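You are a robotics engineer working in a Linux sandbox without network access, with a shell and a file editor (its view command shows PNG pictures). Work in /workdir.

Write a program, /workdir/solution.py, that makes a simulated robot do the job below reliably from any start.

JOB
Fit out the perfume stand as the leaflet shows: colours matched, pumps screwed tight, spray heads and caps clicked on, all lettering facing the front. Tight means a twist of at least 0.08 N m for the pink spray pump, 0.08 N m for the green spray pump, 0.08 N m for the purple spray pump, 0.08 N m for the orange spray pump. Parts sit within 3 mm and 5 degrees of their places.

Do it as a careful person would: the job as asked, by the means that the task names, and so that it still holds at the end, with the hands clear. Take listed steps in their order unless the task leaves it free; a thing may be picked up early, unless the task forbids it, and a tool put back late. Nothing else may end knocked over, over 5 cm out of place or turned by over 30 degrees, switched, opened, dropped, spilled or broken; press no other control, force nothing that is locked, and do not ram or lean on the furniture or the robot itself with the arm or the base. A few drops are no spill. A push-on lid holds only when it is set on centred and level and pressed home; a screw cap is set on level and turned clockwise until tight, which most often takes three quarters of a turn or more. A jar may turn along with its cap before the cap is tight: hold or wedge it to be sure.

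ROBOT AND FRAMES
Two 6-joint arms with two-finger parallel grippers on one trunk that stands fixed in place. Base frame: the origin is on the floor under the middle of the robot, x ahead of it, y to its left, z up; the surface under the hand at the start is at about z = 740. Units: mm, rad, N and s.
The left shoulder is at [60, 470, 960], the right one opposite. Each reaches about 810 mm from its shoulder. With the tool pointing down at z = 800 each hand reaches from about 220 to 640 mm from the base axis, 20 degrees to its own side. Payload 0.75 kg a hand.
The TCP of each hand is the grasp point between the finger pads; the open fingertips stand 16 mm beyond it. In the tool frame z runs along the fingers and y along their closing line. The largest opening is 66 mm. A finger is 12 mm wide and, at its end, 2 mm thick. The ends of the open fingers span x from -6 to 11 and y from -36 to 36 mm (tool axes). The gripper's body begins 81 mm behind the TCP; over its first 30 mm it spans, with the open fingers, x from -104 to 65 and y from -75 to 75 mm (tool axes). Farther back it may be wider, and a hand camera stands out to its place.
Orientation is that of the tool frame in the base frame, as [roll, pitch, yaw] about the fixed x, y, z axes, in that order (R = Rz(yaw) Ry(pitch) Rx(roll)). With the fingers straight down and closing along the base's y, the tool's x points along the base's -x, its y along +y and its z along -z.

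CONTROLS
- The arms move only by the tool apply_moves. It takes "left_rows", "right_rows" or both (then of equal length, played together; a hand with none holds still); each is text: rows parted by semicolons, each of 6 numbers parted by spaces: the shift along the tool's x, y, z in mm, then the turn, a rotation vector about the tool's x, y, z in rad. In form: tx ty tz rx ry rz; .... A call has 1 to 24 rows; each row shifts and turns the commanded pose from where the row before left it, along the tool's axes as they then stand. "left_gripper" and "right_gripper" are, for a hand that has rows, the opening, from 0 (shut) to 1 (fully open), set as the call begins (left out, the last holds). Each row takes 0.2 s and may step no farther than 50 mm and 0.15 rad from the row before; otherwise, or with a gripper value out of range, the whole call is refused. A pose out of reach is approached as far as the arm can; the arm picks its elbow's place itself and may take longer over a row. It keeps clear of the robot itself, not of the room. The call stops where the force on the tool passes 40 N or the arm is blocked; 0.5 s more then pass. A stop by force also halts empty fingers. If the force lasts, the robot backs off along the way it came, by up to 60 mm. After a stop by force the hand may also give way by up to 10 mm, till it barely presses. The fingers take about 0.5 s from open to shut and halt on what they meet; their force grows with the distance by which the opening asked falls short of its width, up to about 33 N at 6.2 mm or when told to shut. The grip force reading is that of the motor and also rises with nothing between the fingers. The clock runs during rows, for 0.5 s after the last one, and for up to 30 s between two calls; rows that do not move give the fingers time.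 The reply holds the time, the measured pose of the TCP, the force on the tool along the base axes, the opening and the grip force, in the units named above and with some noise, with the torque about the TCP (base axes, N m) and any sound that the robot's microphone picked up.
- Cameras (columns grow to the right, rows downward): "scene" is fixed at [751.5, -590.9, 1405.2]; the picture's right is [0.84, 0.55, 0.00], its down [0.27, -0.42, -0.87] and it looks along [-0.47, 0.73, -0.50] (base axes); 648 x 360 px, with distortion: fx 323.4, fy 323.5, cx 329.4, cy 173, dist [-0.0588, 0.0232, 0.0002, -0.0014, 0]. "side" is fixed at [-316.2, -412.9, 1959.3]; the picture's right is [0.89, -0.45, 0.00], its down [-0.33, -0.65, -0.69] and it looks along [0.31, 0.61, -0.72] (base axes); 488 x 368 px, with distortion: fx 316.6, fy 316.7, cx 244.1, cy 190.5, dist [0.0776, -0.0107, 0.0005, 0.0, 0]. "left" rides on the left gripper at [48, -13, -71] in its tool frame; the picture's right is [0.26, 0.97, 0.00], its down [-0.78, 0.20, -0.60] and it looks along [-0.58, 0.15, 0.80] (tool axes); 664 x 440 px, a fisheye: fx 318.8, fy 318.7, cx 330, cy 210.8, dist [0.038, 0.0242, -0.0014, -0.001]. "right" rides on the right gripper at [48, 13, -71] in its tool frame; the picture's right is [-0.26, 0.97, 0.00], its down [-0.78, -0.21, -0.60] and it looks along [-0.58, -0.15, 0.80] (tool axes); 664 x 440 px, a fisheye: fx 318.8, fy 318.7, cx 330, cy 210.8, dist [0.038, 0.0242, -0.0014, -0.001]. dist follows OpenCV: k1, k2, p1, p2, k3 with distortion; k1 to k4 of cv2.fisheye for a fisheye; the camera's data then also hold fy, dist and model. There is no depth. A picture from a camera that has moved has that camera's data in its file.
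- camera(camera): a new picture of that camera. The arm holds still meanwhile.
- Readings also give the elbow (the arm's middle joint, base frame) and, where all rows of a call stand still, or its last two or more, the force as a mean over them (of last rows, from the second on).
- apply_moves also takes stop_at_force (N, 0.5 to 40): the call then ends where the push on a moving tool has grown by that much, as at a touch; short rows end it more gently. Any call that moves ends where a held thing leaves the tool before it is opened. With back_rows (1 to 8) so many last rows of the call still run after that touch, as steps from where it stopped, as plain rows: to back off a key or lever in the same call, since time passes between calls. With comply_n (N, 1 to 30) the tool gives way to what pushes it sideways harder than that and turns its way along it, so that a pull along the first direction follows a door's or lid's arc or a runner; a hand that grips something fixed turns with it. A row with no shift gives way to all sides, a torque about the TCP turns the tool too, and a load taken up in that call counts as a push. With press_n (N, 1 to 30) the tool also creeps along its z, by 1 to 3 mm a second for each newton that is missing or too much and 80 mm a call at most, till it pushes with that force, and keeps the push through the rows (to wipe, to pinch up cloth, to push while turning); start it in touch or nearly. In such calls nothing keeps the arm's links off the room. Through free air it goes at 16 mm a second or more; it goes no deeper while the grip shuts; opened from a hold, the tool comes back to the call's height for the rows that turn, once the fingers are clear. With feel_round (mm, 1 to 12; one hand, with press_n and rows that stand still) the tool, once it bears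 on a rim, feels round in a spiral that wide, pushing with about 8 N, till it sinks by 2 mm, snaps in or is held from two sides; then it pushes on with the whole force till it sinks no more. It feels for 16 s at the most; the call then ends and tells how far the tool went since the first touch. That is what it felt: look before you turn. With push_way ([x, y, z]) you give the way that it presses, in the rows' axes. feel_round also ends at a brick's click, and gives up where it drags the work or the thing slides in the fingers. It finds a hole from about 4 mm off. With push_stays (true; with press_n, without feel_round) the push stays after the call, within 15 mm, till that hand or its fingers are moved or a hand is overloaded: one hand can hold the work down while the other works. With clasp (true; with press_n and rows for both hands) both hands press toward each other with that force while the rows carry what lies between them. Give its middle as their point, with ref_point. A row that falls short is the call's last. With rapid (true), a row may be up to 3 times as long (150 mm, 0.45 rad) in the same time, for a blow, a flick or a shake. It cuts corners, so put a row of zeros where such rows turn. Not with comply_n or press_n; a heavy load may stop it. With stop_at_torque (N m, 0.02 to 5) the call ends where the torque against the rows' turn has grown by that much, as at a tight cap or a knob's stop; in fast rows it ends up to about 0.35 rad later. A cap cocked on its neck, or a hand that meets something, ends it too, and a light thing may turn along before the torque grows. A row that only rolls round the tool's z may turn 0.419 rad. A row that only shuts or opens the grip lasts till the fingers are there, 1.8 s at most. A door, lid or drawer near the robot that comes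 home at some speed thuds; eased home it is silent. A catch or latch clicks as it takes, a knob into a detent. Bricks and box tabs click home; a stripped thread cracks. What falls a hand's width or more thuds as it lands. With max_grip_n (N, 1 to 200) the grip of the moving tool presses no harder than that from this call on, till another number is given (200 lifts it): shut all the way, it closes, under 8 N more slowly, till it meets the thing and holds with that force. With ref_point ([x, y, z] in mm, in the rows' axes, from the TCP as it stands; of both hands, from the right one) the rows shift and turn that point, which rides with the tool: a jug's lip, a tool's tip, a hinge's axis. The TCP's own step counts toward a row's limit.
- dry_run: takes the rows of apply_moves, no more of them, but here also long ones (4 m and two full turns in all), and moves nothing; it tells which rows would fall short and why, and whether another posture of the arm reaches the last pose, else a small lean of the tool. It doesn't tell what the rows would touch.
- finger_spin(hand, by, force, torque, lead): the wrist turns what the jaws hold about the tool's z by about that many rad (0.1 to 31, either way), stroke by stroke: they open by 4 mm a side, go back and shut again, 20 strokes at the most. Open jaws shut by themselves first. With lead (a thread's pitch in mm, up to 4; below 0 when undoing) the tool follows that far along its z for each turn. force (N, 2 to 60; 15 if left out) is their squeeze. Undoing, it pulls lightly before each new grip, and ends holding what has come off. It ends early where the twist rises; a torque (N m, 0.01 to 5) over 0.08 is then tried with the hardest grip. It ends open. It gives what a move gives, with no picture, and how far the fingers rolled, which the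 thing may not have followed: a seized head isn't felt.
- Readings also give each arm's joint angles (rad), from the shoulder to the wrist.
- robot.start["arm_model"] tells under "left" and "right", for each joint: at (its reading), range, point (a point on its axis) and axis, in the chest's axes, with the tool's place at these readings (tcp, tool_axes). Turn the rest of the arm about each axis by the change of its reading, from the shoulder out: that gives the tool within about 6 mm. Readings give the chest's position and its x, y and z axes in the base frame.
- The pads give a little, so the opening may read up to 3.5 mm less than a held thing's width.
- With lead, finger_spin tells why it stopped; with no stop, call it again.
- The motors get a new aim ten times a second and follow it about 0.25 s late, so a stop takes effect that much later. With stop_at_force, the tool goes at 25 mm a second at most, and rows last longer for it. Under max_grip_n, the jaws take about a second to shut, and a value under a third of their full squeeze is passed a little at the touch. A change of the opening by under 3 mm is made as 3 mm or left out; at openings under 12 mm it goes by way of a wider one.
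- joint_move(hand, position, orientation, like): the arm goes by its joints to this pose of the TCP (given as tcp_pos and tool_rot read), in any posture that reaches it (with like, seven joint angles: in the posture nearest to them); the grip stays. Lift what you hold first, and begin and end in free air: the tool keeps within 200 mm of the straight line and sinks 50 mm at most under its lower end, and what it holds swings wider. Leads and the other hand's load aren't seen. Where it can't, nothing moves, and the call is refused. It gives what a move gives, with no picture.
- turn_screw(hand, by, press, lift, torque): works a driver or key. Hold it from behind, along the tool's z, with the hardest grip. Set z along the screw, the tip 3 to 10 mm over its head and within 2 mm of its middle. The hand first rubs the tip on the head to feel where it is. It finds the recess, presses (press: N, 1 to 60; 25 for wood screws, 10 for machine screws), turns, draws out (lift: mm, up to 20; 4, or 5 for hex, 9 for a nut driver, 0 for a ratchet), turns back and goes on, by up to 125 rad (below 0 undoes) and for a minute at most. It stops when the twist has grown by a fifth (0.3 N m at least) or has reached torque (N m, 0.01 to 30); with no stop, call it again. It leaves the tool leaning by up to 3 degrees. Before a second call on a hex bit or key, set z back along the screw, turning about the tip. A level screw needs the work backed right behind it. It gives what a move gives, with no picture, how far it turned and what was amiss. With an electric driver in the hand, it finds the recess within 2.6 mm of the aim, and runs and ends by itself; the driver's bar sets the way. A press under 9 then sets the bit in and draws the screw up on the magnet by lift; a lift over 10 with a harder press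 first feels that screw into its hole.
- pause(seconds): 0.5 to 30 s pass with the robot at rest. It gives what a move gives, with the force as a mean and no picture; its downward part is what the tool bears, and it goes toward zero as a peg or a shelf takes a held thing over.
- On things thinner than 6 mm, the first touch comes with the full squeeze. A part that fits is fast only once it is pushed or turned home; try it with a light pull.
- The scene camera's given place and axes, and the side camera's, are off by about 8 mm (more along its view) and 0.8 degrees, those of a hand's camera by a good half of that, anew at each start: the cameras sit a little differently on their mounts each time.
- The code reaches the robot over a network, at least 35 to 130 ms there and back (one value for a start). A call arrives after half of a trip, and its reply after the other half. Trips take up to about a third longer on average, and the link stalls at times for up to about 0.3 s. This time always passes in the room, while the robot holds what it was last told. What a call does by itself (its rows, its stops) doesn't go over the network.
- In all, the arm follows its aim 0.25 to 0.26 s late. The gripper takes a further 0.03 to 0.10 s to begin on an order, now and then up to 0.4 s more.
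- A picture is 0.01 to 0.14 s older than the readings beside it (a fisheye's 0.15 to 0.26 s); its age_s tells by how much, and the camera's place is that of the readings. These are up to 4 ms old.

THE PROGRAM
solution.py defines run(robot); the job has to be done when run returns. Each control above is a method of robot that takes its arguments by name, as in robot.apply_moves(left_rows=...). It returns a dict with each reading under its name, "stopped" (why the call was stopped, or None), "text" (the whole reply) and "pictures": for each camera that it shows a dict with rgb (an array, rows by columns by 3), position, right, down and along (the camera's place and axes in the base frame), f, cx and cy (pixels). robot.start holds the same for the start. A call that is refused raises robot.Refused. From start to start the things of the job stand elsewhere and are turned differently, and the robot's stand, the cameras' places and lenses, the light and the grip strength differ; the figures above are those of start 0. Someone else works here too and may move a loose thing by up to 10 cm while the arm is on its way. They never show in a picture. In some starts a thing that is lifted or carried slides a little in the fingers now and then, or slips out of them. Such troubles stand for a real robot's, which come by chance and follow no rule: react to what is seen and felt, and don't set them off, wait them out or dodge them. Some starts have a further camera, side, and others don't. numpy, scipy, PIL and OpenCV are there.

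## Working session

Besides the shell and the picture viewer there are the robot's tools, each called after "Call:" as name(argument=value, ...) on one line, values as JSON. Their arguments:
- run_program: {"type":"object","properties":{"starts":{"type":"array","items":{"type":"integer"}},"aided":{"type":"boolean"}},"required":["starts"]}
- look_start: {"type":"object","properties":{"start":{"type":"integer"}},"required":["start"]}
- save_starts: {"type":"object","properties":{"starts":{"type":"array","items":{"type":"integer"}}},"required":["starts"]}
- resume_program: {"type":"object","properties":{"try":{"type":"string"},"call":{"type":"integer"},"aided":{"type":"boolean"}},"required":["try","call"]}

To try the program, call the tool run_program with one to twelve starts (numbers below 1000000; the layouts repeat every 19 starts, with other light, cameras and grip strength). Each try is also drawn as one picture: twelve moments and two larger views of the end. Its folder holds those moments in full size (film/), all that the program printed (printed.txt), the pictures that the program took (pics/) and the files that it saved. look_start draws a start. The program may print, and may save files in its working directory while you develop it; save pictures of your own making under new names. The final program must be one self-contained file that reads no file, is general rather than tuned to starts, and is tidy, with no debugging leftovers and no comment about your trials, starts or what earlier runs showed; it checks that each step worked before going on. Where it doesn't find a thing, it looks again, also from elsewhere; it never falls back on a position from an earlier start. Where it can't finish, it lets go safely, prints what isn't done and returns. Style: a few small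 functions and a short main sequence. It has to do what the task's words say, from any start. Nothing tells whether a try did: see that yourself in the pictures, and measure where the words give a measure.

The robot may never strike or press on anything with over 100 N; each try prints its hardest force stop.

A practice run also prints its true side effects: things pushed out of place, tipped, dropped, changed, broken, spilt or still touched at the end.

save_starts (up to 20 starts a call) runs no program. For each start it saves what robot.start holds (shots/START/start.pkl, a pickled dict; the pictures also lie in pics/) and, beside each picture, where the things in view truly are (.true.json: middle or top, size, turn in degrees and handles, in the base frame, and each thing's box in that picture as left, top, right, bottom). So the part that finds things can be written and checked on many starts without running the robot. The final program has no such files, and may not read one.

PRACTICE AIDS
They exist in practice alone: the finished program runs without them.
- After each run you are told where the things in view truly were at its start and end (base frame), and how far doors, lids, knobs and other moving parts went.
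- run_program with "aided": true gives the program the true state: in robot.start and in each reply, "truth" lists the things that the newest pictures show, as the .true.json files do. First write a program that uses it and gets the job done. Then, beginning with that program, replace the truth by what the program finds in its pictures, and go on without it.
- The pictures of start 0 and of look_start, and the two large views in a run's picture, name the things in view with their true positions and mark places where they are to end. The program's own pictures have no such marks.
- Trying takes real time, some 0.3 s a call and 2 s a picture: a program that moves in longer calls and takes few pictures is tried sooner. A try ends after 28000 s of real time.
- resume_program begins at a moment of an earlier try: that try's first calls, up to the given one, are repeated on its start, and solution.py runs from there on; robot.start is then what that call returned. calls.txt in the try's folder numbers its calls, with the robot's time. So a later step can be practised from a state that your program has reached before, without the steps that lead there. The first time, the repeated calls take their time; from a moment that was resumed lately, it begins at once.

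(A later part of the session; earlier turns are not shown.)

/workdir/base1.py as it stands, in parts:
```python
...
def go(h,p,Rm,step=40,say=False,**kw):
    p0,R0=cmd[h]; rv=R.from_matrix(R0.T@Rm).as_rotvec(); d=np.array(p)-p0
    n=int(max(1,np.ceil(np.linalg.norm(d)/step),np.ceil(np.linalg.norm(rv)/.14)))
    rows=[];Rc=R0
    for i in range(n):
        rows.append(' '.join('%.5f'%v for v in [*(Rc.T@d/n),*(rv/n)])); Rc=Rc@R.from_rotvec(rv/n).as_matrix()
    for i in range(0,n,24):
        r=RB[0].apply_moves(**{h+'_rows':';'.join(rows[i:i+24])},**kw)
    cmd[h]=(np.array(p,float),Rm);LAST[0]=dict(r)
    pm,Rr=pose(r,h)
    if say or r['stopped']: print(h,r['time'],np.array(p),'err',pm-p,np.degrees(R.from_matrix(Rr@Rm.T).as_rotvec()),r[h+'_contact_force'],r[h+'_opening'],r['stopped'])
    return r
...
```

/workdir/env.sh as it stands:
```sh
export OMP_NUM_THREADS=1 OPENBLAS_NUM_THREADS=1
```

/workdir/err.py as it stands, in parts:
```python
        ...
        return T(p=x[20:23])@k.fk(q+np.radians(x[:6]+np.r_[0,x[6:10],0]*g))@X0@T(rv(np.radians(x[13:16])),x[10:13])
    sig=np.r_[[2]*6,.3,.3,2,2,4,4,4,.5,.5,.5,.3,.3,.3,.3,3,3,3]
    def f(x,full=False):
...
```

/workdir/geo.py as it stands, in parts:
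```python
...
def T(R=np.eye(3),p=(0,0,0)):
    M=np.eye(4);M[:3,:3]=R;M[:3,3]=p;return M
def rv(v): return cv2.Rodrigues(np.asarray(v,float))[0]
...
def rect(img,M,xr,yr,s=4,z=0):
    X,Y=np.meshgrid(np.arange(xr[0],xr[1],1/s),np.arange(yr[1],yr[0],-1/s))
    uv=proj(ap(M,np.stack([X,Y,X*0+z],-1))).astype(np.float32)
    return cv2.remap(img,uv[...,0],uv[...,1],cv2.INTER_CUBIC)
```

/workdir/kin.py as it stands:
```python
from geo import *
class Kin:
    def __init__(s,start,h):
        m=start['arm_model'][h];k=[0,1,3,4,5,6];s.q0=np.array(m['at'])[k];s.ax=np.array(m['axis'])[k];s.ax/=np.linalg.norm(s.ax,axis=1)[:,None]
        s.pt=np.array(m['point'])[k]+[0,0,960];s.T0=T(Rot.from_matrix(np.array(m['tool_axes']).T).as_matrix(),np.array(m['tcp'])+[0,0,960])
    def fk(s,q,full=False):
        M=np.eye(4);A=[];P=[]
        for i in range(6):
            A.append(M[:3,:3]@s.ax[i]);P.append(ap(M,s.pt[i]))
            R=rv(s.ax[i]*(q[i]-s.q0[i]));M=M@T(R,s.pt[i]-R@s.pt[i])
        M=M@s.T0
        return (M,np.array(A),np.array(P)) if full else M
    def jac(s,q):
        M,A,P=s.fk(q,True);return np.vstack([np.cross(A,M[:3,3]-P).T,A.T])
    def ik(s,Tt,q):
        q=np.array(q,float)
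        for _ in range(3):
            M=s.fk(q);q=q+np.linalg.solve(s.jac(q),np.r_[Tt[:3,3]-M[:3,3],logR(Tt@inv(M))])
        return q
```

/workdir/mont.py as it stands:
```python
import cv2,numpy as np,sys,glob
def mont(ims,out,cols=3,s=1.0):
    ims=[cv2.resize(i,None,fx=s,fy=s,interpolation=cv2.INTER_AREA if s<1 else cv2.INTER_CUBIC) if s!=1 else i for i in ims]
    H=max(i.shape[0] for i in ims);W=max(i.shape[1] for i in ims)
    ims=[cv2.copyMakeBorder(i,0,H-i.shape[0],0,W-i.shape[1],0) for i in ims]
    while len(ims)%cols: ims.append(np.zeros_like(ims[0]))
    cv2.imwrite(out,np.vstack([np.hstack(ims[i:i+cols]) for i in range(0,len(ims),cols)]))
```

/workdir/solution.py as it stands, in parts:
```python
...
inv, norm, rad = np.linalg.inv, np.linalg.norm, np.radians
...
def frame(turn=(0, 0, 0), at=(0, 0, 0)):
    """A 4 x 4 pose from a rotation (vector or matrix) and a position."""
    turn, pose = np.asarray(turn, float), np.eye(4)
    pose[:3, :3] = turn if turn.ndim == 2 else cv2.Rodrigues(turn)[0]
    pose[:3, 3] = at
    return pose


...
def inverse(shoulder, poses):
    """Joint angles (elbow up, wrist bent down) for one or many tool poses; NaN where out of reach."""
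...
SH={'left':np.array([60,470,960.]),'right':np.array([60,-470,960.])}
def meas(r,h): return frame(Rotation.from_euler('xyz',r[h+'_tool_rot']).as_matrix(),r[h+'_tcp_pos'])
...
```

Call:
run_program(starts=[4,7])

```text
start 4: the program ran to its end; ended at 316 s after 195 calls; force stops 0; side effects: none; picture: runs/008_start4/film.png
truly, at the start (base frame, mm): tester stand middle [320.0, -74.0, 755.0], turned -90.0 degrees; pink perfume bottle middle [411.0, 70.0, 775.0], turned -166.0 degrees; green perfume bottle middle [344.0, 259.0, 783.0], turned 49.0 degrees; purple perfume bottle middle [397.0, 147.0, 783.0], turned -95.0 degrees; orange perfume bottle middle [298.0, 179.0, 783.0], turned -176.0 degrees; name plate middle [216.0, 220.0, 760.0], turned -98.0 degrees; pink spray pump middle [375.0, -290.0, 791.0], turned -93.0 degrees; pink spray head middle [231.0, -373.0, 755.0], turned -93.0 degrees; pink perfume cap middle [298.0, -331.0, 767.0], turned -93.0 degrees; green spray pump middle [371.0, -380.0, 791.0], turned -93.0 degrees; green spray head middle [237.0, -238.0, 755.0], turned -93.0 degrees; green perfume cap middle [300.0, -286.0, 767.0], turned -93.0 degrees; purple spray pump middle [377.0, -245.0, 791.0], turned -93.0 degrees; purple spray head middle [233.0, -328.0, 755.0], turned -93.0 degrees; purple perfume cap middle [296.0, -376.0, 767.0], turned -93.0 degrees; orange spray pump middle [373.0, -335.0, 791.0], turned -93.0 degrees
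truly, at the end (base frame, mm): tester stand middle [320.0, -74.0, 755.0], turned -90.0 degrees; pink perfume bottle middle [411.0, 70.0, 775.0], turned -166.0 degrees; green perfume bottle middle [344.0, 259.0, 783.0], turned 49.0 degrees; purple perfume bottle middle [397.0, 147.0, 783.0], turned -95.0 degrees; orange perfume bottle middle [298.0, 179.0, 783.0], turned -176.0 degrees; name plate middle [216.0, 220.0, 760.0], turned -98.0 degrees; pink spray pump middle [375.0, -290.0, 791.0], turned -93.0 degrees; pink spray head middle [231.0, -373.0, 755.0], turned -93.0 degrees; pink perfume cap middle [298.0, -331.0, 767.0], turned -93.0 degrees; green spray pump middle [371.0, -380.0, 791.0], turned -93.0 degrees; green spray head middle [237.0, -238.0, 755.0], turned -93.0 degrees; green perfume cap middle [300.0, -286.0, 767.0], turned -93.0 degrees; purple spray pump middle [377.0, -245.0, 791.0], turned -93.0 degrees; purple spray head middle [233.0, -328.0, 755.0], turned -93.0 degrees; purple perfume cap middle [296.0, -376.0, 767.0], turned -93.0 degrees; orange spray pump middle [373.0, -335.0, 791.0], turned -93.0 degrees

start 7: the program ran to its end; ended at 328 s after 195 calls; force stops 0; side effects: none; picture: runs/008_start7/film.png
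truly, at the start (base frame, mm): tester stand middle [413.0, 46.0, 755.0], turned -83.0 degrees; pink perfume bottle middle [519.0, 353.0, 783.0], turned 125.0 degrees; green perfume bottle middle [465.0, 271.0, 783.0], turned -88.0 degrees; purple perfume bottle middle [582.0, 318.0, 756.0], turned -136.0 degrees; orange perfume bottle middle [394.0, 267.0, 783.0], turned -74.0 degrees; name plate middle [335.0, 290.0, 760.0], turned -90.0 degrees; pink spray pump middle [488.0, -182.0, 791.0], turned -90.0 degrees; pink spray head middle [348.0, -271.0, 755.0], turned -90.0 degrees; pink perfume cap middle [413.0, -227.0, 767.0], turned -90.0 degrees; green spray pump middle [488.0, -272.0, 791.0], turned -90.0 degrees; green spray head middle [349.0, -136.0, 755.0], turned -90.0 degrees; green perfume cap middle [413.0, -182.0, 767.0], turned -90.0 degrees; purple spray pump middle [489.0, -137.0, 791.0], turned -90.0 degrees; purple spray head middle [348.0, -226.0, 755.0], turned -90.0 degrees; purple perfume cap middle [413.0, -272.0, 767.0], turned -90.0 degrees; orange spray pump middle [488.0, -227.0, 791.0], turned -90.0 degrees
truly, at the end (base frame, mm): tester stand middle [413.0, 46.0, 755.0], turned -83.0 degrees; pink perfume bottle middle [519.0, 353.0, 783.0], turned 125.0 degrees; green perfume bottle middle [465.0, 271.0, 783.0], turned -88.0 degrees; purple perfume bottle middle [582.0, 318.0, 756.0], turned -136.0 degrees; orange perfume bottle middle [394.0, 267.0, 783.0], turned -74.0 degrees; name plate middle [335.0, 290.0, 760.0], turned -90.0 degrees; pink spray pump middle [488.0, -182.0, 791.0], turned -90.0 degrees; pink spray head middle [348.0, -271.0, 755.0], turned -90.0 degrees; pink perfume cap middle [413.0, -227.0, 767.0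], turned -90.0 degrees; green spray pump middle [488.0, -272.0, 791.0], turned -90.0 degrees; green spray head middle [349.0, -136.0, 755.0], turned -90.0 degrees; green perfume cap middle [413.0, -182.0, 767.0], turned -90.0 degrees; purple spray pump middle [489.0, -137.0, 791.0], turned -90.0 degrees; purple spray head middle [348.0, -226.0, 755.0], turned -90.0 degrees; purple perfume cap middle [413.0, -272.0, 767.0], turned -90.0 degrees; orange spray pump middle [488.0, -227.0, 791.0], turned -90.0 degrees
```

```bash
cd /workdir; . env.sh; python - <<'E'
from solution import *
np.set_printoptions(precision=1, suppress=True, linewidth=200)
L=pickle.load(open('runs/008_start4/log.pkl','rb'))
h='right';prev=None
for tag,cmd,r in L[:93]:
    M=meas(r,h);q=inverse(SH[h],M);qc=inverse(SH[h],cmd[h])
    if prev is not None: print(tag,r['time'],'dpos',M[:3,3]-prev[0][:3,3],'dq',(q-prev[1])*1e3,'e',(qc-q)*1e3,r[h+'_contact_force'])
    prev=(M,q)
E
```

```text
zero 4.7 dpos [ 0.5  0.5 -0.4] dq [ 1.   0.6  0.3 -2.1 -4.  -1.6] e [ 0.4  2.1 -4.1  8.8 -2.  -5.9] [-7.2, -7.3, -0.7]
zero 5.5 dpos [0.1 0.1 0.1] dq [ 0.   0.4 -1.   0.   0.6  0. ] e [ 0.4  1.7 -3.1  8.8 -2.6 -5.9] [-6.9, -7.2, -0.7]
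zero 6.2 dpos [0.1 0.1 0. ] dq [ 0.   0.5 -0.8  0.   0.3  0. ] e [ 0.4  1.2 -2.3  8.8 -2.9 -5.9] [-7.9, -5.9, -0.3]
zero 7.0 dpos [0.1 0.1 0.1] dq [ 0.  -1.   1.2 -0.  -2.2  0. ] e [ 0.3  2.2 -3.5  8.8 -0.7 -6. ] [-6.8, -4.8, -1.5]
zero 7.7 dpos [0.  0.2 0. ] dq [ 0.3  0.4 -0.7  0.   0.3  0.3] e [-0.   1.8 -2.8  8.8 -0.9 -6.3] [-6.4, -5.9, -1.2]
zero 8.5 dpos [0.1 0.  0. ] dq [-0.1  0.3 -0.4  0.   0.2 -0.1] e [ 0.1  1.5 -2.4  8.8 -1.1 -6.2] [-6.0, -5.6, 0.0]
zero 9.2 dpos [ 0.1 -0.1  0.1] dq [-0.3 -0.  -0.3 -0.   0.3 -0.3] e [ 0.4  1.5 -2.1  8.8 -1.4 -5.9] [-5.8, -5.6, 0.5]
zero 10.0 dpos [0.  0.1 0. ] dq [ 0.2  0.2 -0.4  0.   0.1  0.2] e [ 0.3  1.3 -1.8  8.8 -1.6 -6. ] [-5.5, -4.3, 0.3]
down 10.8 dpos [0.6 0.7 0.1] dq [ 0.3  0.3 -0.8 -0.  -3.5  1.4] e [-0.1  2.1  2.4  8.8 -2.6 -7.4] [0.5, -0.6, 2.3]
down 11.5 dpos [ 0.3  0.7 -0.3] dq [ 0.7  0.5  0.3 -0.  -3.8 -1.2] e [-0.8  2.7  5.5  8.8 -3.2 -6.2] [1.0, 1.3, 4.4]
down 12.3 dpos [ 0.4  0.4 -0.2] dq [ 0.1 -0.7  1.8 -0.  -5.1  0.2] e [-0.9  4.5  7.   8.8 -2.6 -6.3] [2.2, 2.4, 4.3]
down 13.0 dpos [ 0.3  0.2 -1.2] dq [-0.1  2.1  0.7 -0.  -2.8 -0.1] e [-0.8  3.6  9.6  8.8 -4.2 -6.3] [1.7, 0.8, 4.3]
down 13.8 dpos [-0.3 -0.3 -1.9] dq [-0.1 -0.   6.5 -0.  -6.5 -0. ] e [-0.7  4.8  6.3  8.8 -2.1 -6.3] [3.0, 2.2, 4.9]
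down 14.5 dpos [ 0.2  0.2 -0.5] dq [ 0.1 -0.   1.8 -0.  -3.7  0.1] e [-0.8  6.   7.7  8.8 -2.8 -6.3] [2.9, 2.6, 4.9]
down 15.3 dpos [-0.4 -0.5 -2.1] dq [-0.3  0.8  5.8 -0.  -4.7 -0.2] e [-0.5  6.4  5.1  8.8 -2.5 -6.1] [2.6, 2.5, 5.7]
down 16.0 dpos [ 0.3  0.7 -1.6] dq [ 0.7  3.6 -0.3 -0.  -3.3  0.8] e [-1.3  4.   8.5  8.9 -3.6 -6.9] [2.1, 0.4, 5.6]
down 16.8 dpos [-0.7 -0.6 -2.8] dq [-0.   0.5  8.8 -0.  -7.3  0. ] e [-1.2  4.8  2.8  8.9 -0.7 -6.9] [4.1, 2.9, 4.5]
down 17.5 dpos [ 0.4  0.2 -0.6] dq [-0.2 -0.7  3.3 -0.  -6.5 -0.2] e [-1.   6.9  2.7  8.9  1.5 -6.8] [2.1, 2.2, 4.0]
down 18.3 dpos [-0.2 -0.1 -1.9] dq [ 0.1  0.9  5.1 -0.  -6.   0.2] e [-1.1  7.3  0.6  8.9  3.1 -6.9] [2.4, 2.0, 5.3]
down 19.1 dpos [ 0.   0.1 -0.4] dq [ 0.2  0.6  0.5 -0.  -1.   0.2] e [-1.3  8.1  3.1  8.9 -0.2 -7.1] [2.5, 2.5, 5.7]
down 19.8 dpos [ 0.2 -0.1 -1.4] dq [-0.4  1.5  2.4 -0.  -3.9 -0.4] e [-0.9  7.9  3.7  8.9 -0.6 -6.7] [2.3, 1.9, 5.4]
down 20.6 dpos [ 0.   0.1 -1.4] dq [ 0.2  1.4  2.5 -0.  -3.9  0.2] e [-1.   7.8  4.2  8.9 -1.  -6.9] [1.7, 2.6, 5.4]
down 21.3 dpos [-0.1  0.1 -0.8] dq [ 0.3  2.  -0.5  0.   0.5  0.3] e [-1.3  7.2  7.6  8.9 -5.9 -7.2] [1.2, 2.3, 4.3]
down 22.1 dpos [ 0.  -0.1 -1.6] dq [-0.2 -0.1  5.7 -0.  -7.6 -0.1] e [-1.2  8.8  4.8  8.9 -2.6 -7.1] [2.9, 2.7, 4.7]
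down 22.8 dpos [ 0.4  0.3 -2. ] dq [-0.1  4.8 -0.9 -0.  -1.9 -0. ] e [-1.1  5.3  8.6  8.9 -5.  -7.1] [1.9, 2.2, 4.7]
down 23.6 dpos [-0.3  0.  -2.1] dq [ 0.4  2.5  3.2  0.  -3.7 -1.6] e [-1.5  4.3  8.2  8.9 -5.5 -5.5] [2.0, 1.5, 5.1]
down 24.3 dpos [ 0.5  0.1 -0.9] dq [-0.5  1.   1.5 -0.  -4.5 -0.5] e [-1.   4.8  9.6  8.9 -5.3 -5. ] [1.8, 2.0, 5.2]
down 25.1 dpos [-0.4 -0.1 -1.3] dq [ 0.4 -0.   4.5 -0.  -4.5  0.4] e [-1.4  6.3  7.8  9.  -5.1 -5.4] [1.9, 0.2, 4.7]
down 26.0 dpos [-0.6 -0.4 -2.1] dq [ 0.2 -0.4  7.9 -0.  -7.5  0.2] e [-1.5  8.1  2.7  9.  -1.9 -5.7] [-0.4, -1.1, 3.2]
down 26.8 dpos [ 0.4  0.2 -1.1] dq [-0.2  3.9 -2.5  0.   0.6 -0.2] e [-1.3  5.8  7.9  9.  -6.7 -5.5] [1.9, 1.0, 4.4]
down 27.5 dpos [ 0.6  0.3 -1.8] dq [-0.3  2.   3.1 -0.  -8.  -0.3] e [-1.   5.4  7.5  9.  -2.9 -5.2] [2.4, 1.7, 5.4]
down 28.3 dpos [ 0.   0.  -1.6] dq [ 0.9  1.6  3.  -2.1 -4.6  1.5] e [-1.8  5.3  7.3 11.1 -2.6 -6.7] [3.1, 2.3, 5.6]
down 29.1 dpos [ 0.2  0.4 -1.5] dq [ 0.4  2.9  0.5 -0.  -3.4  0.4] e [-2.2  4.   9.4 11.1 -3.5 -7.1] [2.6, 2.5, 4.8]
zero 30.8 dpos [-0.2 -0.2 -0.9] dq [-0.1  1.3  1.   0.  -0.3 -0.1] e [-2.2  2.7  8.4 11.1 -3.2 -7.1] [2.3, 1.8, 5.4]
zero 32.6 dpos [-0.3 -0.3 -0.5] dq [-0.1 -0.2  2.1 -0.  -0.9 -0.1] e [-2.1  2.9  6.3 11.1 -2.3 -7. ] [0.4, 0.9, 3.4]
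zero 34.3 dpos [-0.1 -0.1 -0.5] dq [-0.   0.1  1.7 -0.  -1.7 -0. ] e [-2.1  2.9  4.7 11.1 -0.6 -7. ] [-0.6, 0.3, 3.7]
zero 36.1 dpos [ 0.  -0.3 -0.2] dq [-0.5  0.9 -0.8  0.   1.9 -0.5] e [-1.6  2.   5.4 11.1 -2.4 -6.5] [-0.7, -0.3, 3.4]
down3 37.2 dpos [ 0.1  0.1 -0.3] dq [ 0.  -0.5  1.9 -0.  -3.4  0.1] e [-1.6  4.1  6.1 11.1 -3.3 -6.6] [1.8, 1.8, 3.8]
down3 38.4 dpos [-0.1  0.  -1.9] dq [ 0.1  1.8  3.8 -0.  -5.5  0.2] e [-1.7  4.   4.9 11.2 -1.9 -6.8] [3.5, 3.2, 4.6]
down3 39.5 dpos [-0.4 -0.6 -1.6] dq [-0.4 -0.6  6.5 -0.  -6.  -0.4] e [-1.3  6.2  1.  11.2 -0.2 -6.4] [2.7, 3.0, 5.4]
down3 40.7 dpos [ 0.2  0.2 -0.4] dq [ 0.1  0.7  0.3 -0.  -2.   0.1] e [-1.3  7.2  3.2 11.2 -2.4 -6.5] [2.4, 2.7, 4.5]
down3 41.9 dpos [ 0.   0.2 -0.9] dq [ 0.3  1.4  0.9 -0.  -2.3  0.4] e [-1.7  7.5  4.9 11.2 -4.4 -6.8] [1.2, 1.4, 4.6]
down3 43.0 dpos [ 0.4  0.3 -2.4] dq [-0.1  4.9  0.3 -0.  -4.3 -0. ] e [-1.6  4.3  7.  11.2 -4.3 -6.8] [-1.5, -0.7, 4.4]
down3 44.2 dpos [ 0.   0.1 -0.8] dq [ 0.2  0.4  2.1 -0.  -3.5  0.2] e [-1.8  5.5  7.4 11.2 -4.9 -7. ] [2.3, 1.9, 5.2]
down3 45.3 dpos [ 0.4  0.2 -1.2] dq [-0.2  0.8  2.9 -0.  -6.7 -0.1] e [-1.6  6.5  6.9 11.3 -2.4 -6.9] [1.0, 1.1, 5.1]
down3 46.5 dpos [-0.1 -0.1 -1.9] dq [-0.   3.   1.7 -0.  -2.7  0. ] e [-1.5  5.2  7.6 11.3 -3.8 -6.9] [-0.2, 0.1, 3.8]
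down3 47.6 dpos [ 0.2  0.1 -1.4] dq [-0.1  2.3  1.1 -0.  -3.4 -0.1] e [-1.4  4.7  8.8 11.3 -4.5 -6.8] [1.1, 1.7, 3.9]
down3 48.8 dpos [-0.7 -0.5 -1.8] dq [ 0.1  0.6  5.4 -0.  -4.   0.2] e [-1.6  5.9  5.8 11.3 -4.7 -7. ] [-0.8, -0.6, 4.7]
down3 50.0 dpos [ 0.4  0.1 -1. ] dq [-0.4  1.1  1.8 -0.  -4.8 -0.3] e [-1.2  6.6  6.3 11.3 -4.  -6.7] [1.4, 1.6, 5.7]
down3 51.1 dpos [ 0.   0.2 -1.7] dq [ 0.3  2.4  2.  -0.  -4.4  0.4] e [-1.5  6.   6.6 11.3 -3.7 -7.1] [4.0, 2.3, 3.6]
down3 52.2 dpos [-0.1 -0.1 -0.7] dq [-0.   0.4  1.8 -0.  -2.2  0. ] e [-1.5  7.5  7.  11.3 -5.5 -7.1] [2.5, 2.0, 5.9]
down3 53.4 dpos [ 0.1  0.2 -1.6] dq [ 0.2  2.6  1.4 -0.  -4.   0.2] e [-1.7  6.8  7.9 11.4 -5.7 -7.3] [2.0, 1.8, 5.6]
side 54.2 dpos [-0.1 -0.1 -0.3] dq [-0.  -0.1  1.2 -0.  -1.1 -0. ] e [-2.7  6.8  6.8 11.4 -4.6 -8.4] [2.8, 1.8, 4.5]
side 54.9 dpos [-0.1 -0.1 -0.2] dq [-0.  -0.2  1.1 -0.  -0.9 -0. ] e [-3.7  6.9  5.9 11.4 -3.8 -9.4] [1.3, 1.8, 5.0]
side 55.7 dpos [ 0.8 -0.8 -0.3] dq [-2.4  0.7 -0.1  0.  -0.6 -2.4] e [-2.4  6.1  6.1 11.3 -3.2 -8.1] [0.8, 1.3, 4.8]
side 56.4 dpos [-0.1 -0.1 -0.2] dq [-0.   1.1 -1.1  0.   2.  -0. ] e [-3.4  5.   7.3 11.3 -5.3 -9.1] [1.0, 0.5, 4.3]
side 57.2 dpos [ 0.5 -0.7 -0.5] dq [-1.8  0.4  1.1  0.  -1.5 -1.8] e [-2.7  4.5  6.3 11.3 -3.8 -8.3] [1.1, 1.5, 3.5]
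side 58.0 dpos [-0.1 -0.1 -0.2] dq [-0.  -0.2  1.1 -0.  -0.9 -0. ] e [-3.7  4.7  5.4 11.3 -3.  -9.4] [-1.1, 0.3, 3.7]
side 58.7 dpos [ 0.5 -0.6 -0.2] dq [-1.7  0.3  0.3  0.  -0.6 -1.7] e [-3.1  4.3  5.2 11.3 -2.5 -8.8] [2.2, 1.9, 3.4]
side 59.5 dpos [-0.1 -0.2 -0.2] dq [-0.2  0.9 -0.7 -0.   1.9 -0.2] e [-4.   3.4  6.1 11.3 -4.4 -9.7] [0.7, 2.5, 3.1]
side 60.2 dpos [ 0.6 -0.3 -0.2] dq [-1.3 -0.2  1.   0.  -2.8 -1.3] e [-3.7  3.5  5.2 11.3 -1.6 -9.4] [3.4, 2.8, 4.9]
side 61.0 dpos [ 0.  -0.1 -0.2] dq [-0.2  0.   0.6 -0.  -0.7 -0.2] e [ -4.7   3.4   4.7  11.3  -1.  -10.3] [0.1, -0.4, 3.6]
side 61.7 dpos [-0.1 -0.1 -0.1] dq [-0.   0.9 -1.2 -0.   2.3 -0. ] e [ -5.7   2.4   6.   11.3  -3.3 -11.4] [-2.0, -0.7, 2.1]
side 62.5 dpos [ 0.3 -0.6 -0.2] dq [-1.4 -0.2  1.1  0.  -0.9 -1.4] e [ -5.4   2.5   5.   11.3  -2.5 -11. ] [-4.9, -3.7, 1.0]
side 63.2 dpos [ 0.4 -0.5  0. ] dq [-1.4 -0.   0.   0.  -0.  -1.4] e [ -5.1   2.5   5.1  11.3  -2.5 -10.7] [-5.8, -2.9, 2.2]
side 64.0 dpos [ 0.6 -0.6 -0.3] dq [-1.8  0.6 -0.   0.  -0.7 -1.8] e [ -4.3   1.8   5.2  11.3  -1.9 -10. ] [-5.9, -4.6, 0.0]
side 64.7 dpos [ 0.2 -0.1  0. ] dq [-0.4  0.3 -0.5  0.   0.2 -0.4] e [ -5.    1.5   5.7  11.3  -2.1 -10.6] [-4.9, -3.8, 0.5]
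side 65.5 dpos [ 0.2 -0.6  0. ] dq [-1.3 -0.7  1.2  0.  -0.5 -1.3] e [ -4.8   2.1   4.6  11.3  -1.6 -10.5] [-5.0, -4.0, 1.0]
side 66.2 dpos [ 0.4 -0.5  0. ] dq [-1.4 -0.   0.   0.  -0.  -1.4] e [ -4.5   2.1   4.7  11.3  -1.6 -10.1] [-4.1, -2.6, 2.0]
side 67.0 dpos [ 0.9 -1.  -0.1] dq [-2.9  0.4 -0.2  0.  -0.2 -2.9] e [-2.7  1.7  5.  11.3 -1.5 -8.3] [-2.0, 0.3, 2.6]
side 67.8 dpos [-0.1 -0.1 -0.1] dq [-0.   0.3 -0.2 -0.   0.9 -0. ] e [-3.7  1.3  5.3 11.3 -2.4 -9.4] [0.9, 1.4, 3.1]
side 68.5 dpos [ 0.  -0.1 -0.2] dq [-0.2  0.   0.6 -0.  -0.7 -0.2] e [ -4.6   1.2   4.7  11.3  -1.8 -10.3] [-0.1, 0.3, 2.5]
side 69.3 dpos [ 0.6 -0.4 -0.4] dq [-1.5  1.2 -0.6  0.  -0.6 -1.5] e [-4.2 -0.   5.4 11.3 -1.2 -9.9] [-4.8, -2.9, 1.6]
side 70.0 dpos [ 0.4 -0.5 -0.1] dq [-1.4  0.1  0.2  0.  -0.3 -1.4] e [-3.9 -0.2  5.3 11.3 -0.9 -9.6] [-4.0, -3.3, 1.8]
side 70.8 dpos [0.1 0.  0. ] dq [-0.1  0.2 -0.4  0.   0.2 -0.1] e [ -4.8  -0.5   5.8  11.3  -1.1 -10.5] [2.1, 2.2, 3.9]
side 71.5 dpos [ 0.6 -0.9 -0.2] dq [-2.3 -0.7  1.9  0.  -2.2 -2.3] e [-3.6  0.2  4.  11.3  1.1 -9.3] [3.7, 3.0, 4.1]
side 72.3 dpos [ 0.  -0.2 -0.1] dq [-0.3 -0.3  0.8 -0.  -0.5 -0.3] e [ -4.3   0.4   3.2  11.3   1.6 -10. ] [-1.1, -0.8, 1.7]
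tiny 73.0 dpos [ 0.  -0.1 -0.2] dq [-0.2  0.7 -0.4 -0.   0.7 -0.2] e [-4.2 -0.3  3.7 11.3  0.8 -9.9] [-1.5, -0.5, 1.7]
tiny 73.8 dpos [ 0.  -0.1 -0.1] dq [-0.2 -0.1  0.5 -0.  -0.4 -0.2] e [-4.  -0.2  3.2 11.3  1.2 -9.7] [-0.8, -0.2, 1.5]
tiny 74.6 dpos [-0.1  0.  -0.1] dq [ 0.1 -0.1  0.6 -0.  -0.4  0.1] e [-4.2 -0.   2.7 11.3  1.5 -9.9] [-2.0, -0.4, 3.0]
tiny 75.3 dpos [ 0.1  0.1 -0.3] dq [ 0.   0.8 -0.3 -0.  -0.5  0. ] e [-4.2 -0.8  3.  11.3  2.  -9.9] [-1.6, -0.7, 1.1]
tiny 76.1 dpos [ 0.1 -0.2 -0.1] dq [-0.5 -0.   0.4  0.  -0.4 -0.5] e [-3.7 -0.8  2.7 11.3  2.3 -9.4] [0.0, 1.1, 1.5]
tiny 76.8 dpos [ 0.  -0.1 -0.1] dq [-0.1  1.2 -1.7 -0.   2.5 -0.2] e [-3.6 -1.9  4.4 11.3 -0.2 -9.3] [0.5, 1.1, 1.8]
tiny 77.6 dpos [-0.1  0.  -0.1] dq [ 0.1 -0.1  0.6 -0.  -0.4  0.1] e [-3.7 -1.8  3.8 11.3  0.2 -9.4] [0.1, 0.3, 2.6]
tiny 78.3 dpos [ 0.  -0.1 -0.1] dq [-0.2 -0.1  0.5 -0.  -0.4 -0.2] e [-3.5 -1.7  3.4 11.3  0.6 -9.3] [0.3, 0.5, 1.9]
tiny 79.1 dpos [ 0.  -0.1 -0.1] dq [-0.2 -0.1  0.5 -0.  -0.4 -0.2] e [-3.4 -1.6  2.9 11.3  0.9 -9.1] [0.2, -0.8, 1.1]
tiny 79.9 dpos [ 0.2 -0.3  0.2] dq [-0.8 -0.3 -0.1  0.   0.5 -0.8] e [-2.6 -1.2  3.1 11.3  0.4 -8.3] [-1.1, -0.5, 1.0]
tiny 80.6 dpos [ 0.   0.  -0.1] dq [ 0.   0.1  0.1 -0.  -0.2  2. ] e [ -2.6  -1.3   3.   11.3   0.6 -10.3] [-0.3, -0.2, 1.5]
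tiny 81.4 dpos [ 0.  -0.1 -0.1] dq [-0.2 -0.1  0.5 -0.  -0.4 -0.2] e [ -2.4  -1.2   2.5  11.3   0.9 -10.2] [-0.9, -0.2, 1.2]
tiny 82.1 dpos [ 0.   0.  -0.1] dq [ 0.   1.4 -2.  -0.   2.6  0. ] e [ -2.5  -2.6   4.6  11.4  -1.7 -10.2] [-0.9, -0.4, 0.4]
tiny 82.9 dpos [-0.1 -0.1 -0.1] dq [-0.  -0.3  0.9 -0.  -0.6 -0. ] e [ -2.4  -2.3   3.7  11.4  -1.2 -10.2] [-1.4, -0.1, 0.8]
tiny 83.6 dpos [0. 0. 0.] dq [0. 0. 0. 0. 0. 0.] e [ -2.4  -2.2   3.7  11.4  -1.2 -10.2] [-1.0, 0.4, 2.6]
```

```bash
cd /workdir; . env.sh; python - <<'E'
from solution import *
np.set_printoptions(precision=1, suppress=True, linewidth=200)
for run in ('008_start4','008_start7'):
  L=pickle.load(open(f'runs/{run}/log.pkl','rb'))
  for h in SH:
    Q=np.array([inverse(SH[h],meas(r,h)) for t,c,r in L]);C=np.array([inverse(SH[h],c[h]) for t,c,r in L])
    idx=np.array([i for i,l in enumerate(L) if l[0]=='rand'])
    d=(Q[idx]-Q[idx-1])*1e3;e=(C-Q)[idx]*1e3
    reach=np.array([np.hypot(*(L[i][1][h][:2,3]-100*L[i][1][h][:2,2]-SH[h][:2])) for i in idx])
    print(run,h)
    for j in range(6):
        s=''
        for lo,hi in ((-1e4,-150),(-150,-25),(-25,-3),(3,25),(25,150),(150,1e4)):
            m=(d[:,j]>lo)&(d[:,j]<hi)
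            s+=' %6.1f±%4.1f(%2d)'%(e[m,j].mean(),e[m,j].std(),m.sum()) if m.sum() else ' '*16
        print('  q',j+1,s)
    for sg in (-1,1):
        m=d[:,1]*sg>10;p=np.polyfit(reach[m]-450,e[m,1],1);print('   q2',sg,p*[100,1],np.std(e[m,1]-np.polyval(p,reach[m]-450)).round(1))
E
```

```text
008_start4 left
  q 1    -6.7± 5.0(11)   -6.7± 4.3(18)   -8.5± 3.8(14)   -3.1± 3.2(10)   -0.9± 3.5(25)   -3.5± 3.7( 9)
  q 2   -11.9± 6.3(14)  -12.3± 7.8(14)  -15.3± 3.4( 8)   10.7± 9.0(11)   14.8± 2.6(15)   12.3± 3.4(11)
  q 3    -8.9± 1.7(11)  -11.7± 3.7(22)  -10.6± 3.8(12)    3.6± 7.6( 8)    4.3± 4.0(16)    4.8± 4.1(14)
  q 4    24.3±11.0(10)   21.9± 8.6(25)   20.1± 8.3(10)   19.3±12.2( 9)   19.8±12.4(22)   24.8±19.9(13)
  q 5    -2.9± 6.7(13)   -1.4± 5.5(25)   -1.2± 3.7( 7)    3.9± 4.9(11)    8.1± 5.9(23)    7.4± 6.6(10)
  q 6   -19.5±17.7(22)  -14.1± 8.2(13)  -21.4± 7.8( 4)  -11.2± 9.0( 5)  -10.8±12.5(26)  -15.5±10.9(17)
   q2 -1 [ -8.7 -26.9] 3.5
   q2 1 [-1.5 12.2] 3.2
008_start4 right
  q 1    -2.2± 5.3(11)   -1.1± 3.9(20)   -2.4± 3.6(15)    2.8± 2.9(11)    2.8± 2.1(15)    3.5± 2.4(13)
  q 2   -19.7± 5.2( 9)  -20.9± 7.0(25)  -18.0± 5.9(10)    7.5± 5.1(16)    9.5± 2.6( 5)    7.6± 3.6(10)
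  q 3    -2.1± 5.0(10)   -6.7± 3.2(14)   -5.1± 3.0(11)   11.1± 1.9( 9)   12.5± 3.0(25)   12.5± 3.1(12)
  q 4     0.4± 7.4(18)   -3.6± 7.0(14)    5.1± 6.5(13)   -0.4± 8.6( 3)   10.4±10.7(25)   13.1±11.2(12)
  q 5   -10.5± 4.7(14)   -9.4± 3.2(22)  -10.4± 3.2( 7)   -1.3± 3.3(11)    1.1± 3.3(22)   -1.1± 4.6(12)
  q 6    -8.1± 7.7(14)   -8.4±10.4(22)   -3.1± 5.1( 7)    1.7± 3.6( 7)    3.8± 7.2(18)    4.4± 6.1(18)
   q2 -1 [ -8.1 -30.1] 3.0
   q2 1 [-3.6  6.1] 2.9
008_start7 left
  q 1    -6.0± 4.1(11)   -5.7± 5.5(18)   -5.6± 3.3(13)   -0.4± 3.1(11)    1.8± 4.1(25)   -1.9± 4.1( 9)
  q 2   -13.8± 5.7(14)  -16.1± 7.7(15)  -14.4± 4.5( 7)   11.8± 4.2(13)   12.7± 2.4(15)   11.3± 3.5(11)
  q 3    -8.3± 3.4(10)   -9.7± 3.8(23)   -9.4± 4.1(12)    6.0± 3.8( 6)    5.6± 2.2(17)    6.6± 2.8(14)
  q 4    19.4±12.0(10)   12.1±12.4(24)   13.6± 7.6(11)   16.4± 9.6(11)   17.0±11.5(18)   19.1±22.6(14)
  q 5    -3.6± 5.5(13)   -1.9± 4.5(24)   -1.8± 2.3( 6)    3.7± 5.8(11)    7.6± 4.4(23)    6.5± 4.5(10)
  q 6   -18.8±19.7(22)   -8.8± 7.4(13)  -17.9± 3.0( 5)   -9.1± 5.0( 5)   -4.3±10.3(27)  -10.2± 9.8(16)
   q2 -1 [ -8.1 -28.1] 3.9
   q2 1 [ 0.7 13.1] 3.0
008_start7 right
  q 1     1.4± 4.0(11)    2.2± 5.0(20)    0.7± 2.5(15)    5.4± 3.9(12)    7.8± 3.1(14)    7.2± 3.2(14)
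  q 2   -20.1± 5.7( 9)  -22.2± 6.8(25)  -21.4± 4.3( 9)    7.3± 6.2(15)   10.0± 4.8( 5)    8.3± 4.5( 9)
  q 3    -6.3± 8.4(10)   -7.6± 2.9(14)   -7.1± 2.9(11)    6.6± 4.2(13)    8.7± 2.3(25)    9.6± 5.5(11)
  q 4   -16.9±11.1(18)  -20.2±10.3(15)  -14.9± 8.6(10)  -15.6±10.6( 6)  -15.2±10.9(26)  -20.7± 9.2(11)
  q 5    -5.8± 6.2(14)   -6.7± 6.2(23)   -2.6± 7.5( 7)    4.2± 4.7(10)    2.1± 4.7(23)    3.3± 7.1(12)
  q 6    10.5±10.7(14)    7.3± 9.4(21)   10.2± 9.7( 9)   14.6± 8.6( 8)   19.0± 8.3(17)   12.7±12.1(19)
   q2 -1 [ -6.7 -29.9] 4.2
   q2 1 [1.6 9.4] 5.4
```

```bash
cd /workdir; . env.sh; timeout 250 python - <<'E'
from solution import *
from scipy.optimize import least_squares
np.set_printoptions(precision=1, suppress=True, linewidth=200)
for run in ('008_start4','008_start7'):
  L=pickle.load(open(f'runs/{run}/log.pkl','rb'));st=pickle.load(open(f'shots/{run[-1]}/start.pkl','rb'))
  for h in SH:
    M0=meas(st,h)
    idx=np.array([i for i,l in enumerate(L) if l[0]=='rand'])
    Q=np.array([inverse(SH[h],meas(r,h)) for t,c,r in L]);Cm=np.array([c[h] for t,c,r in L])[idx]
    d=(Q[idx]-Q[idx-1])*1e3;s=np.sign(d)*(abs(d)>10)
    reach=(np.hypot(*(Cm[:,:2,3]-100*Cm[:,:2,2]-SH[h][:2]).T)-450)/100
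    def f(x,full=False):
        C0=frame(x[3:6]*1e-3)@M0;C0[:3,3]=M0[:3,3]+x[:3]
        e=(inverse(SH[h],C0@inv(M0)@Cm)-Q[idx])*1e3
        p=x[6:12]*s;p[:,1]+=x[12]+x[13]*reach+x[14]*reach*s[:,1];p[:,2]+=x[15];p[:,4]+=x[16]
        r=(e-p)*abs(s)
        return (r,C0) if full else np.r_[np.nan_to_num(r).ravel(),x*.05]
    x=least_squares(f,np.zeros(17),loss='soft_l1',f_scale=3).x;r,C0=f(x,True)
    print(run,h,'off',x[:6],'fric',x[6:12],'g',x[12:],'mad',1.48*np.array([np.median(abs(r[s[:,j]!=0,j])) for j in range(6)]))
    print('   ',st[h+'_tool_rot'],Rotation.from_matrix(C0[:3,:3]).as_euler('xyz').round(3).tolist())
E
```

```text
008_start4 left off [  0.9  -1.7  11.3 -21.5 -10.1   0.6] fric [ 3.2 18.7  8.1  2.5  4.8  3.4] g [-19.1  -6.2   2.8  -4.5  -2. ] mad [2.9 2.9 3.5 4.2 3.9 5.4]
    [3.129, -0.007, 3.14] [-3.133, 0.003, 3.141]
008_start4 right off [ -0.3  -0.6   4.9   1.1 -12.1  -0.9] fric [ 2.7 19.1  9.1  4.8  5.   4.5] g [-20.2  -4.5   3.3  -1.7  -1. ] mad [2.3 3.3 3.6 4.2 3.6 4.7]
    [3.141, -0.009, -3.14] [3.14, 0.003, -3.141]
008_start7 left off [ -0.6  -0.   11.8 -20.1 -14.7   0.1] fric [ 4.2 20.   8.   4.8  5.   4.9] g [-24.8  -4.4   4.   -4.9   1.7] mad [3.5 2.8 3.2 4.2 2.8 5.8]
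    [3.13, -0.007, 3.14] [-3.133, 0.008, 3.14]
008_start7 right off [-0.2 -1.1  7.7 18.5 -9.4  0.2] fric [ 3.2 19.9  8.4  4.5  4.8  5.1] g [-20.8  -4.4   3.6  -3.4  -2.7] mad [3.1 3.2 2.8 4.2 4.  5.6]
    [-3.131, -0.004, -3.14] [3.134, 0.005, -3.14]
```

```bash
cd /workdir; . env.sh; python - <<'E'
from geo import *
L=pickle.load(open('runs/005_start4/log.pkl','rb'))
g=lambda im:(255*(im/255.)**.55).astype('u1')
ims=[g(l[1]['pictures'][l[0]]['rgb'][...,::-1].copy()) for l in L]
mont([ims[i] for i in (7,9,11,13,15,17)],'v/a.png',3,1)
E
```

```text
(no output)
```

View /workdir/v/a.png

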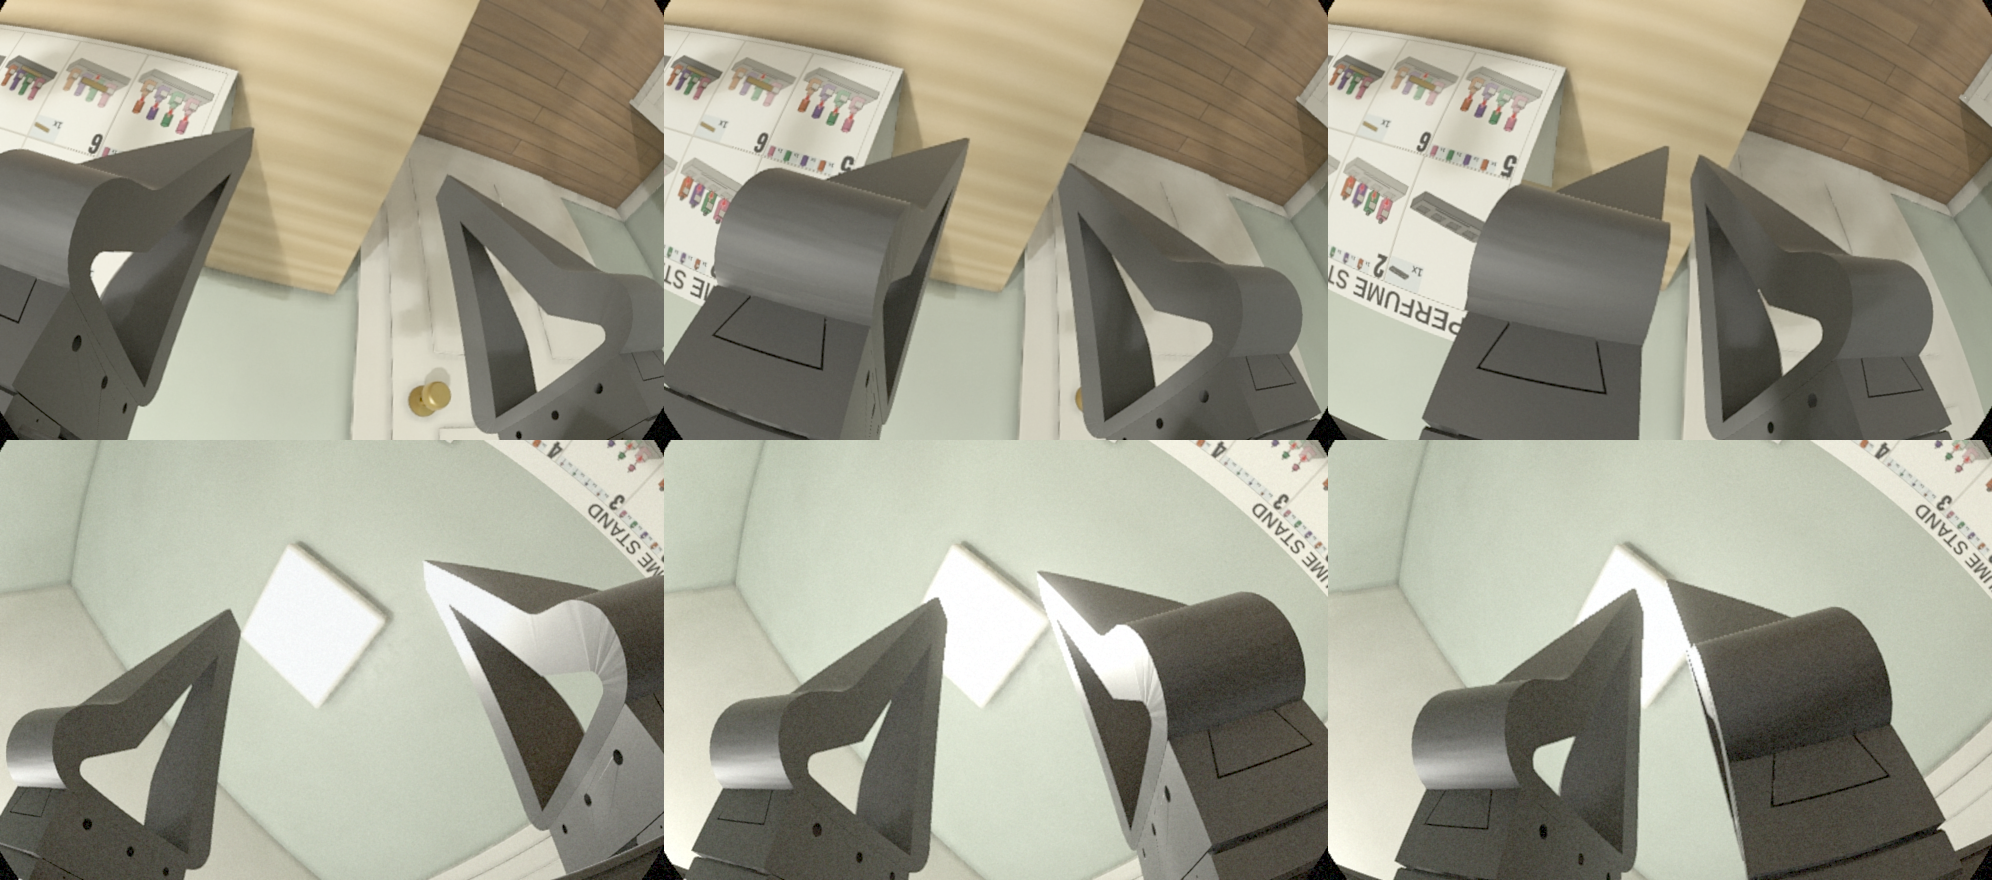

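```bash
cd /workdir; . env.sh; sed -i 's/\.3,\.3,\.3,\.3,3,3,3\]/3,3,.3,1,.2,.2,.2]/; s/sig=np.r_\[\[2\]\*6,.3,.3,2,2,4,4,4/sig=np.r_[[2]*6,.3,.3,.3,.3,6,6,6/' err.py; grep -n "sig=" err.py; cat >> err.py <<'E'
    pickle.dump(X0@T(rv(np.radians(x[13:16])),x[10:13]),open(f'X_{key[0][-1]}_{key[1]}.pkl','wb'))
E
timeout 300 python err.py
python - <<'E'
from geo import *
L=pickle.load(open('runs/005_start4/log.pkl','rb'))
g=lambda im:(255*(im/255.)**.55).astype('u1')
o=[]
for i in (7,9,13,15):
    h=L[i][0];Xc=pickle.load(open(f'X_4_{h}.pkl','rb'));w=L[i][2][h+'_opening']/2
    for s in ((1,-1) if i in (7,13) else (1 if h=='left' else -1,)):
        P=T(np.array([[1,0,0],[0,0,-1],[0,1,0]]),(0,s*w,0))
        im=rect(g(L[i][1]['pictures'][h]['rgb'][...,::-1].copy()),inv(Xc)@P,(-50,50),(-90,30),6)
        for x in range(-50,50,10): cv2.line(im,((x+50)*6,0),((x+50)*6,720),(0,0,255) if x==0 else (255,120,0),1)
        for z in range(-90,30,10): cv2.line(im,(0,(30-z)*6),(600,(30-z)*6),(0,0,255) if z==0 else (255,120,0),1)
        cv2.putText(im,f'{h} {s} {w}',(10,30),0,1,(0,0,255),2);o.append(im)
mont(o,'v/a.png',3,1)
E
```

```text
27:    sig=np.r_[[2]*6,.3,.3,.3,.3,6,6,6,.5,.5,.5,3,3,.3,1,.2,.2,.2]
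('004_start3', 'left') sd [0.14 0.09 0.2  0.3  0.15 0.08]
 off [ 0.19  0.2   0.47 -0.83  0.19  0.5 ] comp [-0.01 -0.17 -0.02 -0.01] cam [ 53.65 -14.65 -81.38] [ 0.31 -0.39 -0.32] S [-0.26  0.57  0.   -0.54 -0.   -0.   -0.  ]
 rms [0.2  0.14 0.32 0.48 0.14 0.1 ] 
 sd [0.3  0.2  0.38 0.04 0.07 0.51 0.01 0.1  0.2  0.16 0.51 0.43 0.51 0.07 0.29 0.39 2.25 1.8  0.3  0.33 0.2  0.2  0.2 ]
('004_start3', 'right') sd [0.13 0.09 0.21 0.34 0.16 0.08]
 off [-0.6  -0.33 -0.04  2.23 -0.23 -2.16] comp [ 0.03  0.03  0.14 -0.08] cam [ 51.34  12.72 -76.59] [0.   0.26 0.03] S [-1.08 -0.44 -0.02 -0.43 -0.   -0.01  0.01]
 rms [0.24 0.21 0.35 0.5  0.12 0.06] 
 sd [0.31 0.24 0.33 0.06 0.07 0.51 0.02 0.09 0.21 0.18 0.48 0.46 0.49 0.08 0.29 0.39 0.64 2.81 0.3  0.33 0.2  0.2  0.2 ]
('004_start4', 'left') sd [0.14 0.13 0.25 0.32 0.19 0.11]
 off [ 0.04 -0.55 -0.46  0.87 -1.03 -1.36] comp [ 0.02  0.24  0.39 -0.53] cam [ 49.02 -19.4  -76.8 ] [ 0.27 -0.08  0.09] S [ 0.    0.08 -0.13 -0.07 -0.    0.    0.06]
 rms [0.33 0.18 0.32 0.38 0.25 0.11] 
 sd [0.27 0.21 0.34 0.05 0.06 0.51 0.01 0.08 0.21 0.16 0.48 0.43 0.54 0.08 0.29 0.39 1.3  2.59 0.3  0.3  0.2  0.2  0.2 ]
('004_start4', 'right') sd [0.14 0.09 0.23 0.31 0.16 0.08]
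 off [ 0.44 -0.02  0.17 -1.24 -0.11  0.68] comp [ 0.03 -0.06  0.04 -0.13] cam [ 49.42  13.62 -78.36] [0.08 0.03 0.08] S [ 1.08 -0.23 -0.03  0.26  0.    0.    0.01]
 rms [0.15 0.18 0.29 0.61 0.21 0.1 ] 
 sd [0.34 0.28 0.28 0.05 0.1  0.5  0.02 0.08 0.21 0.17 0.47 0.42 0.42 0.08 0.29 0.39 1.68 2.38 0.3  0.36 0.2  0.2  0.2 ]
```

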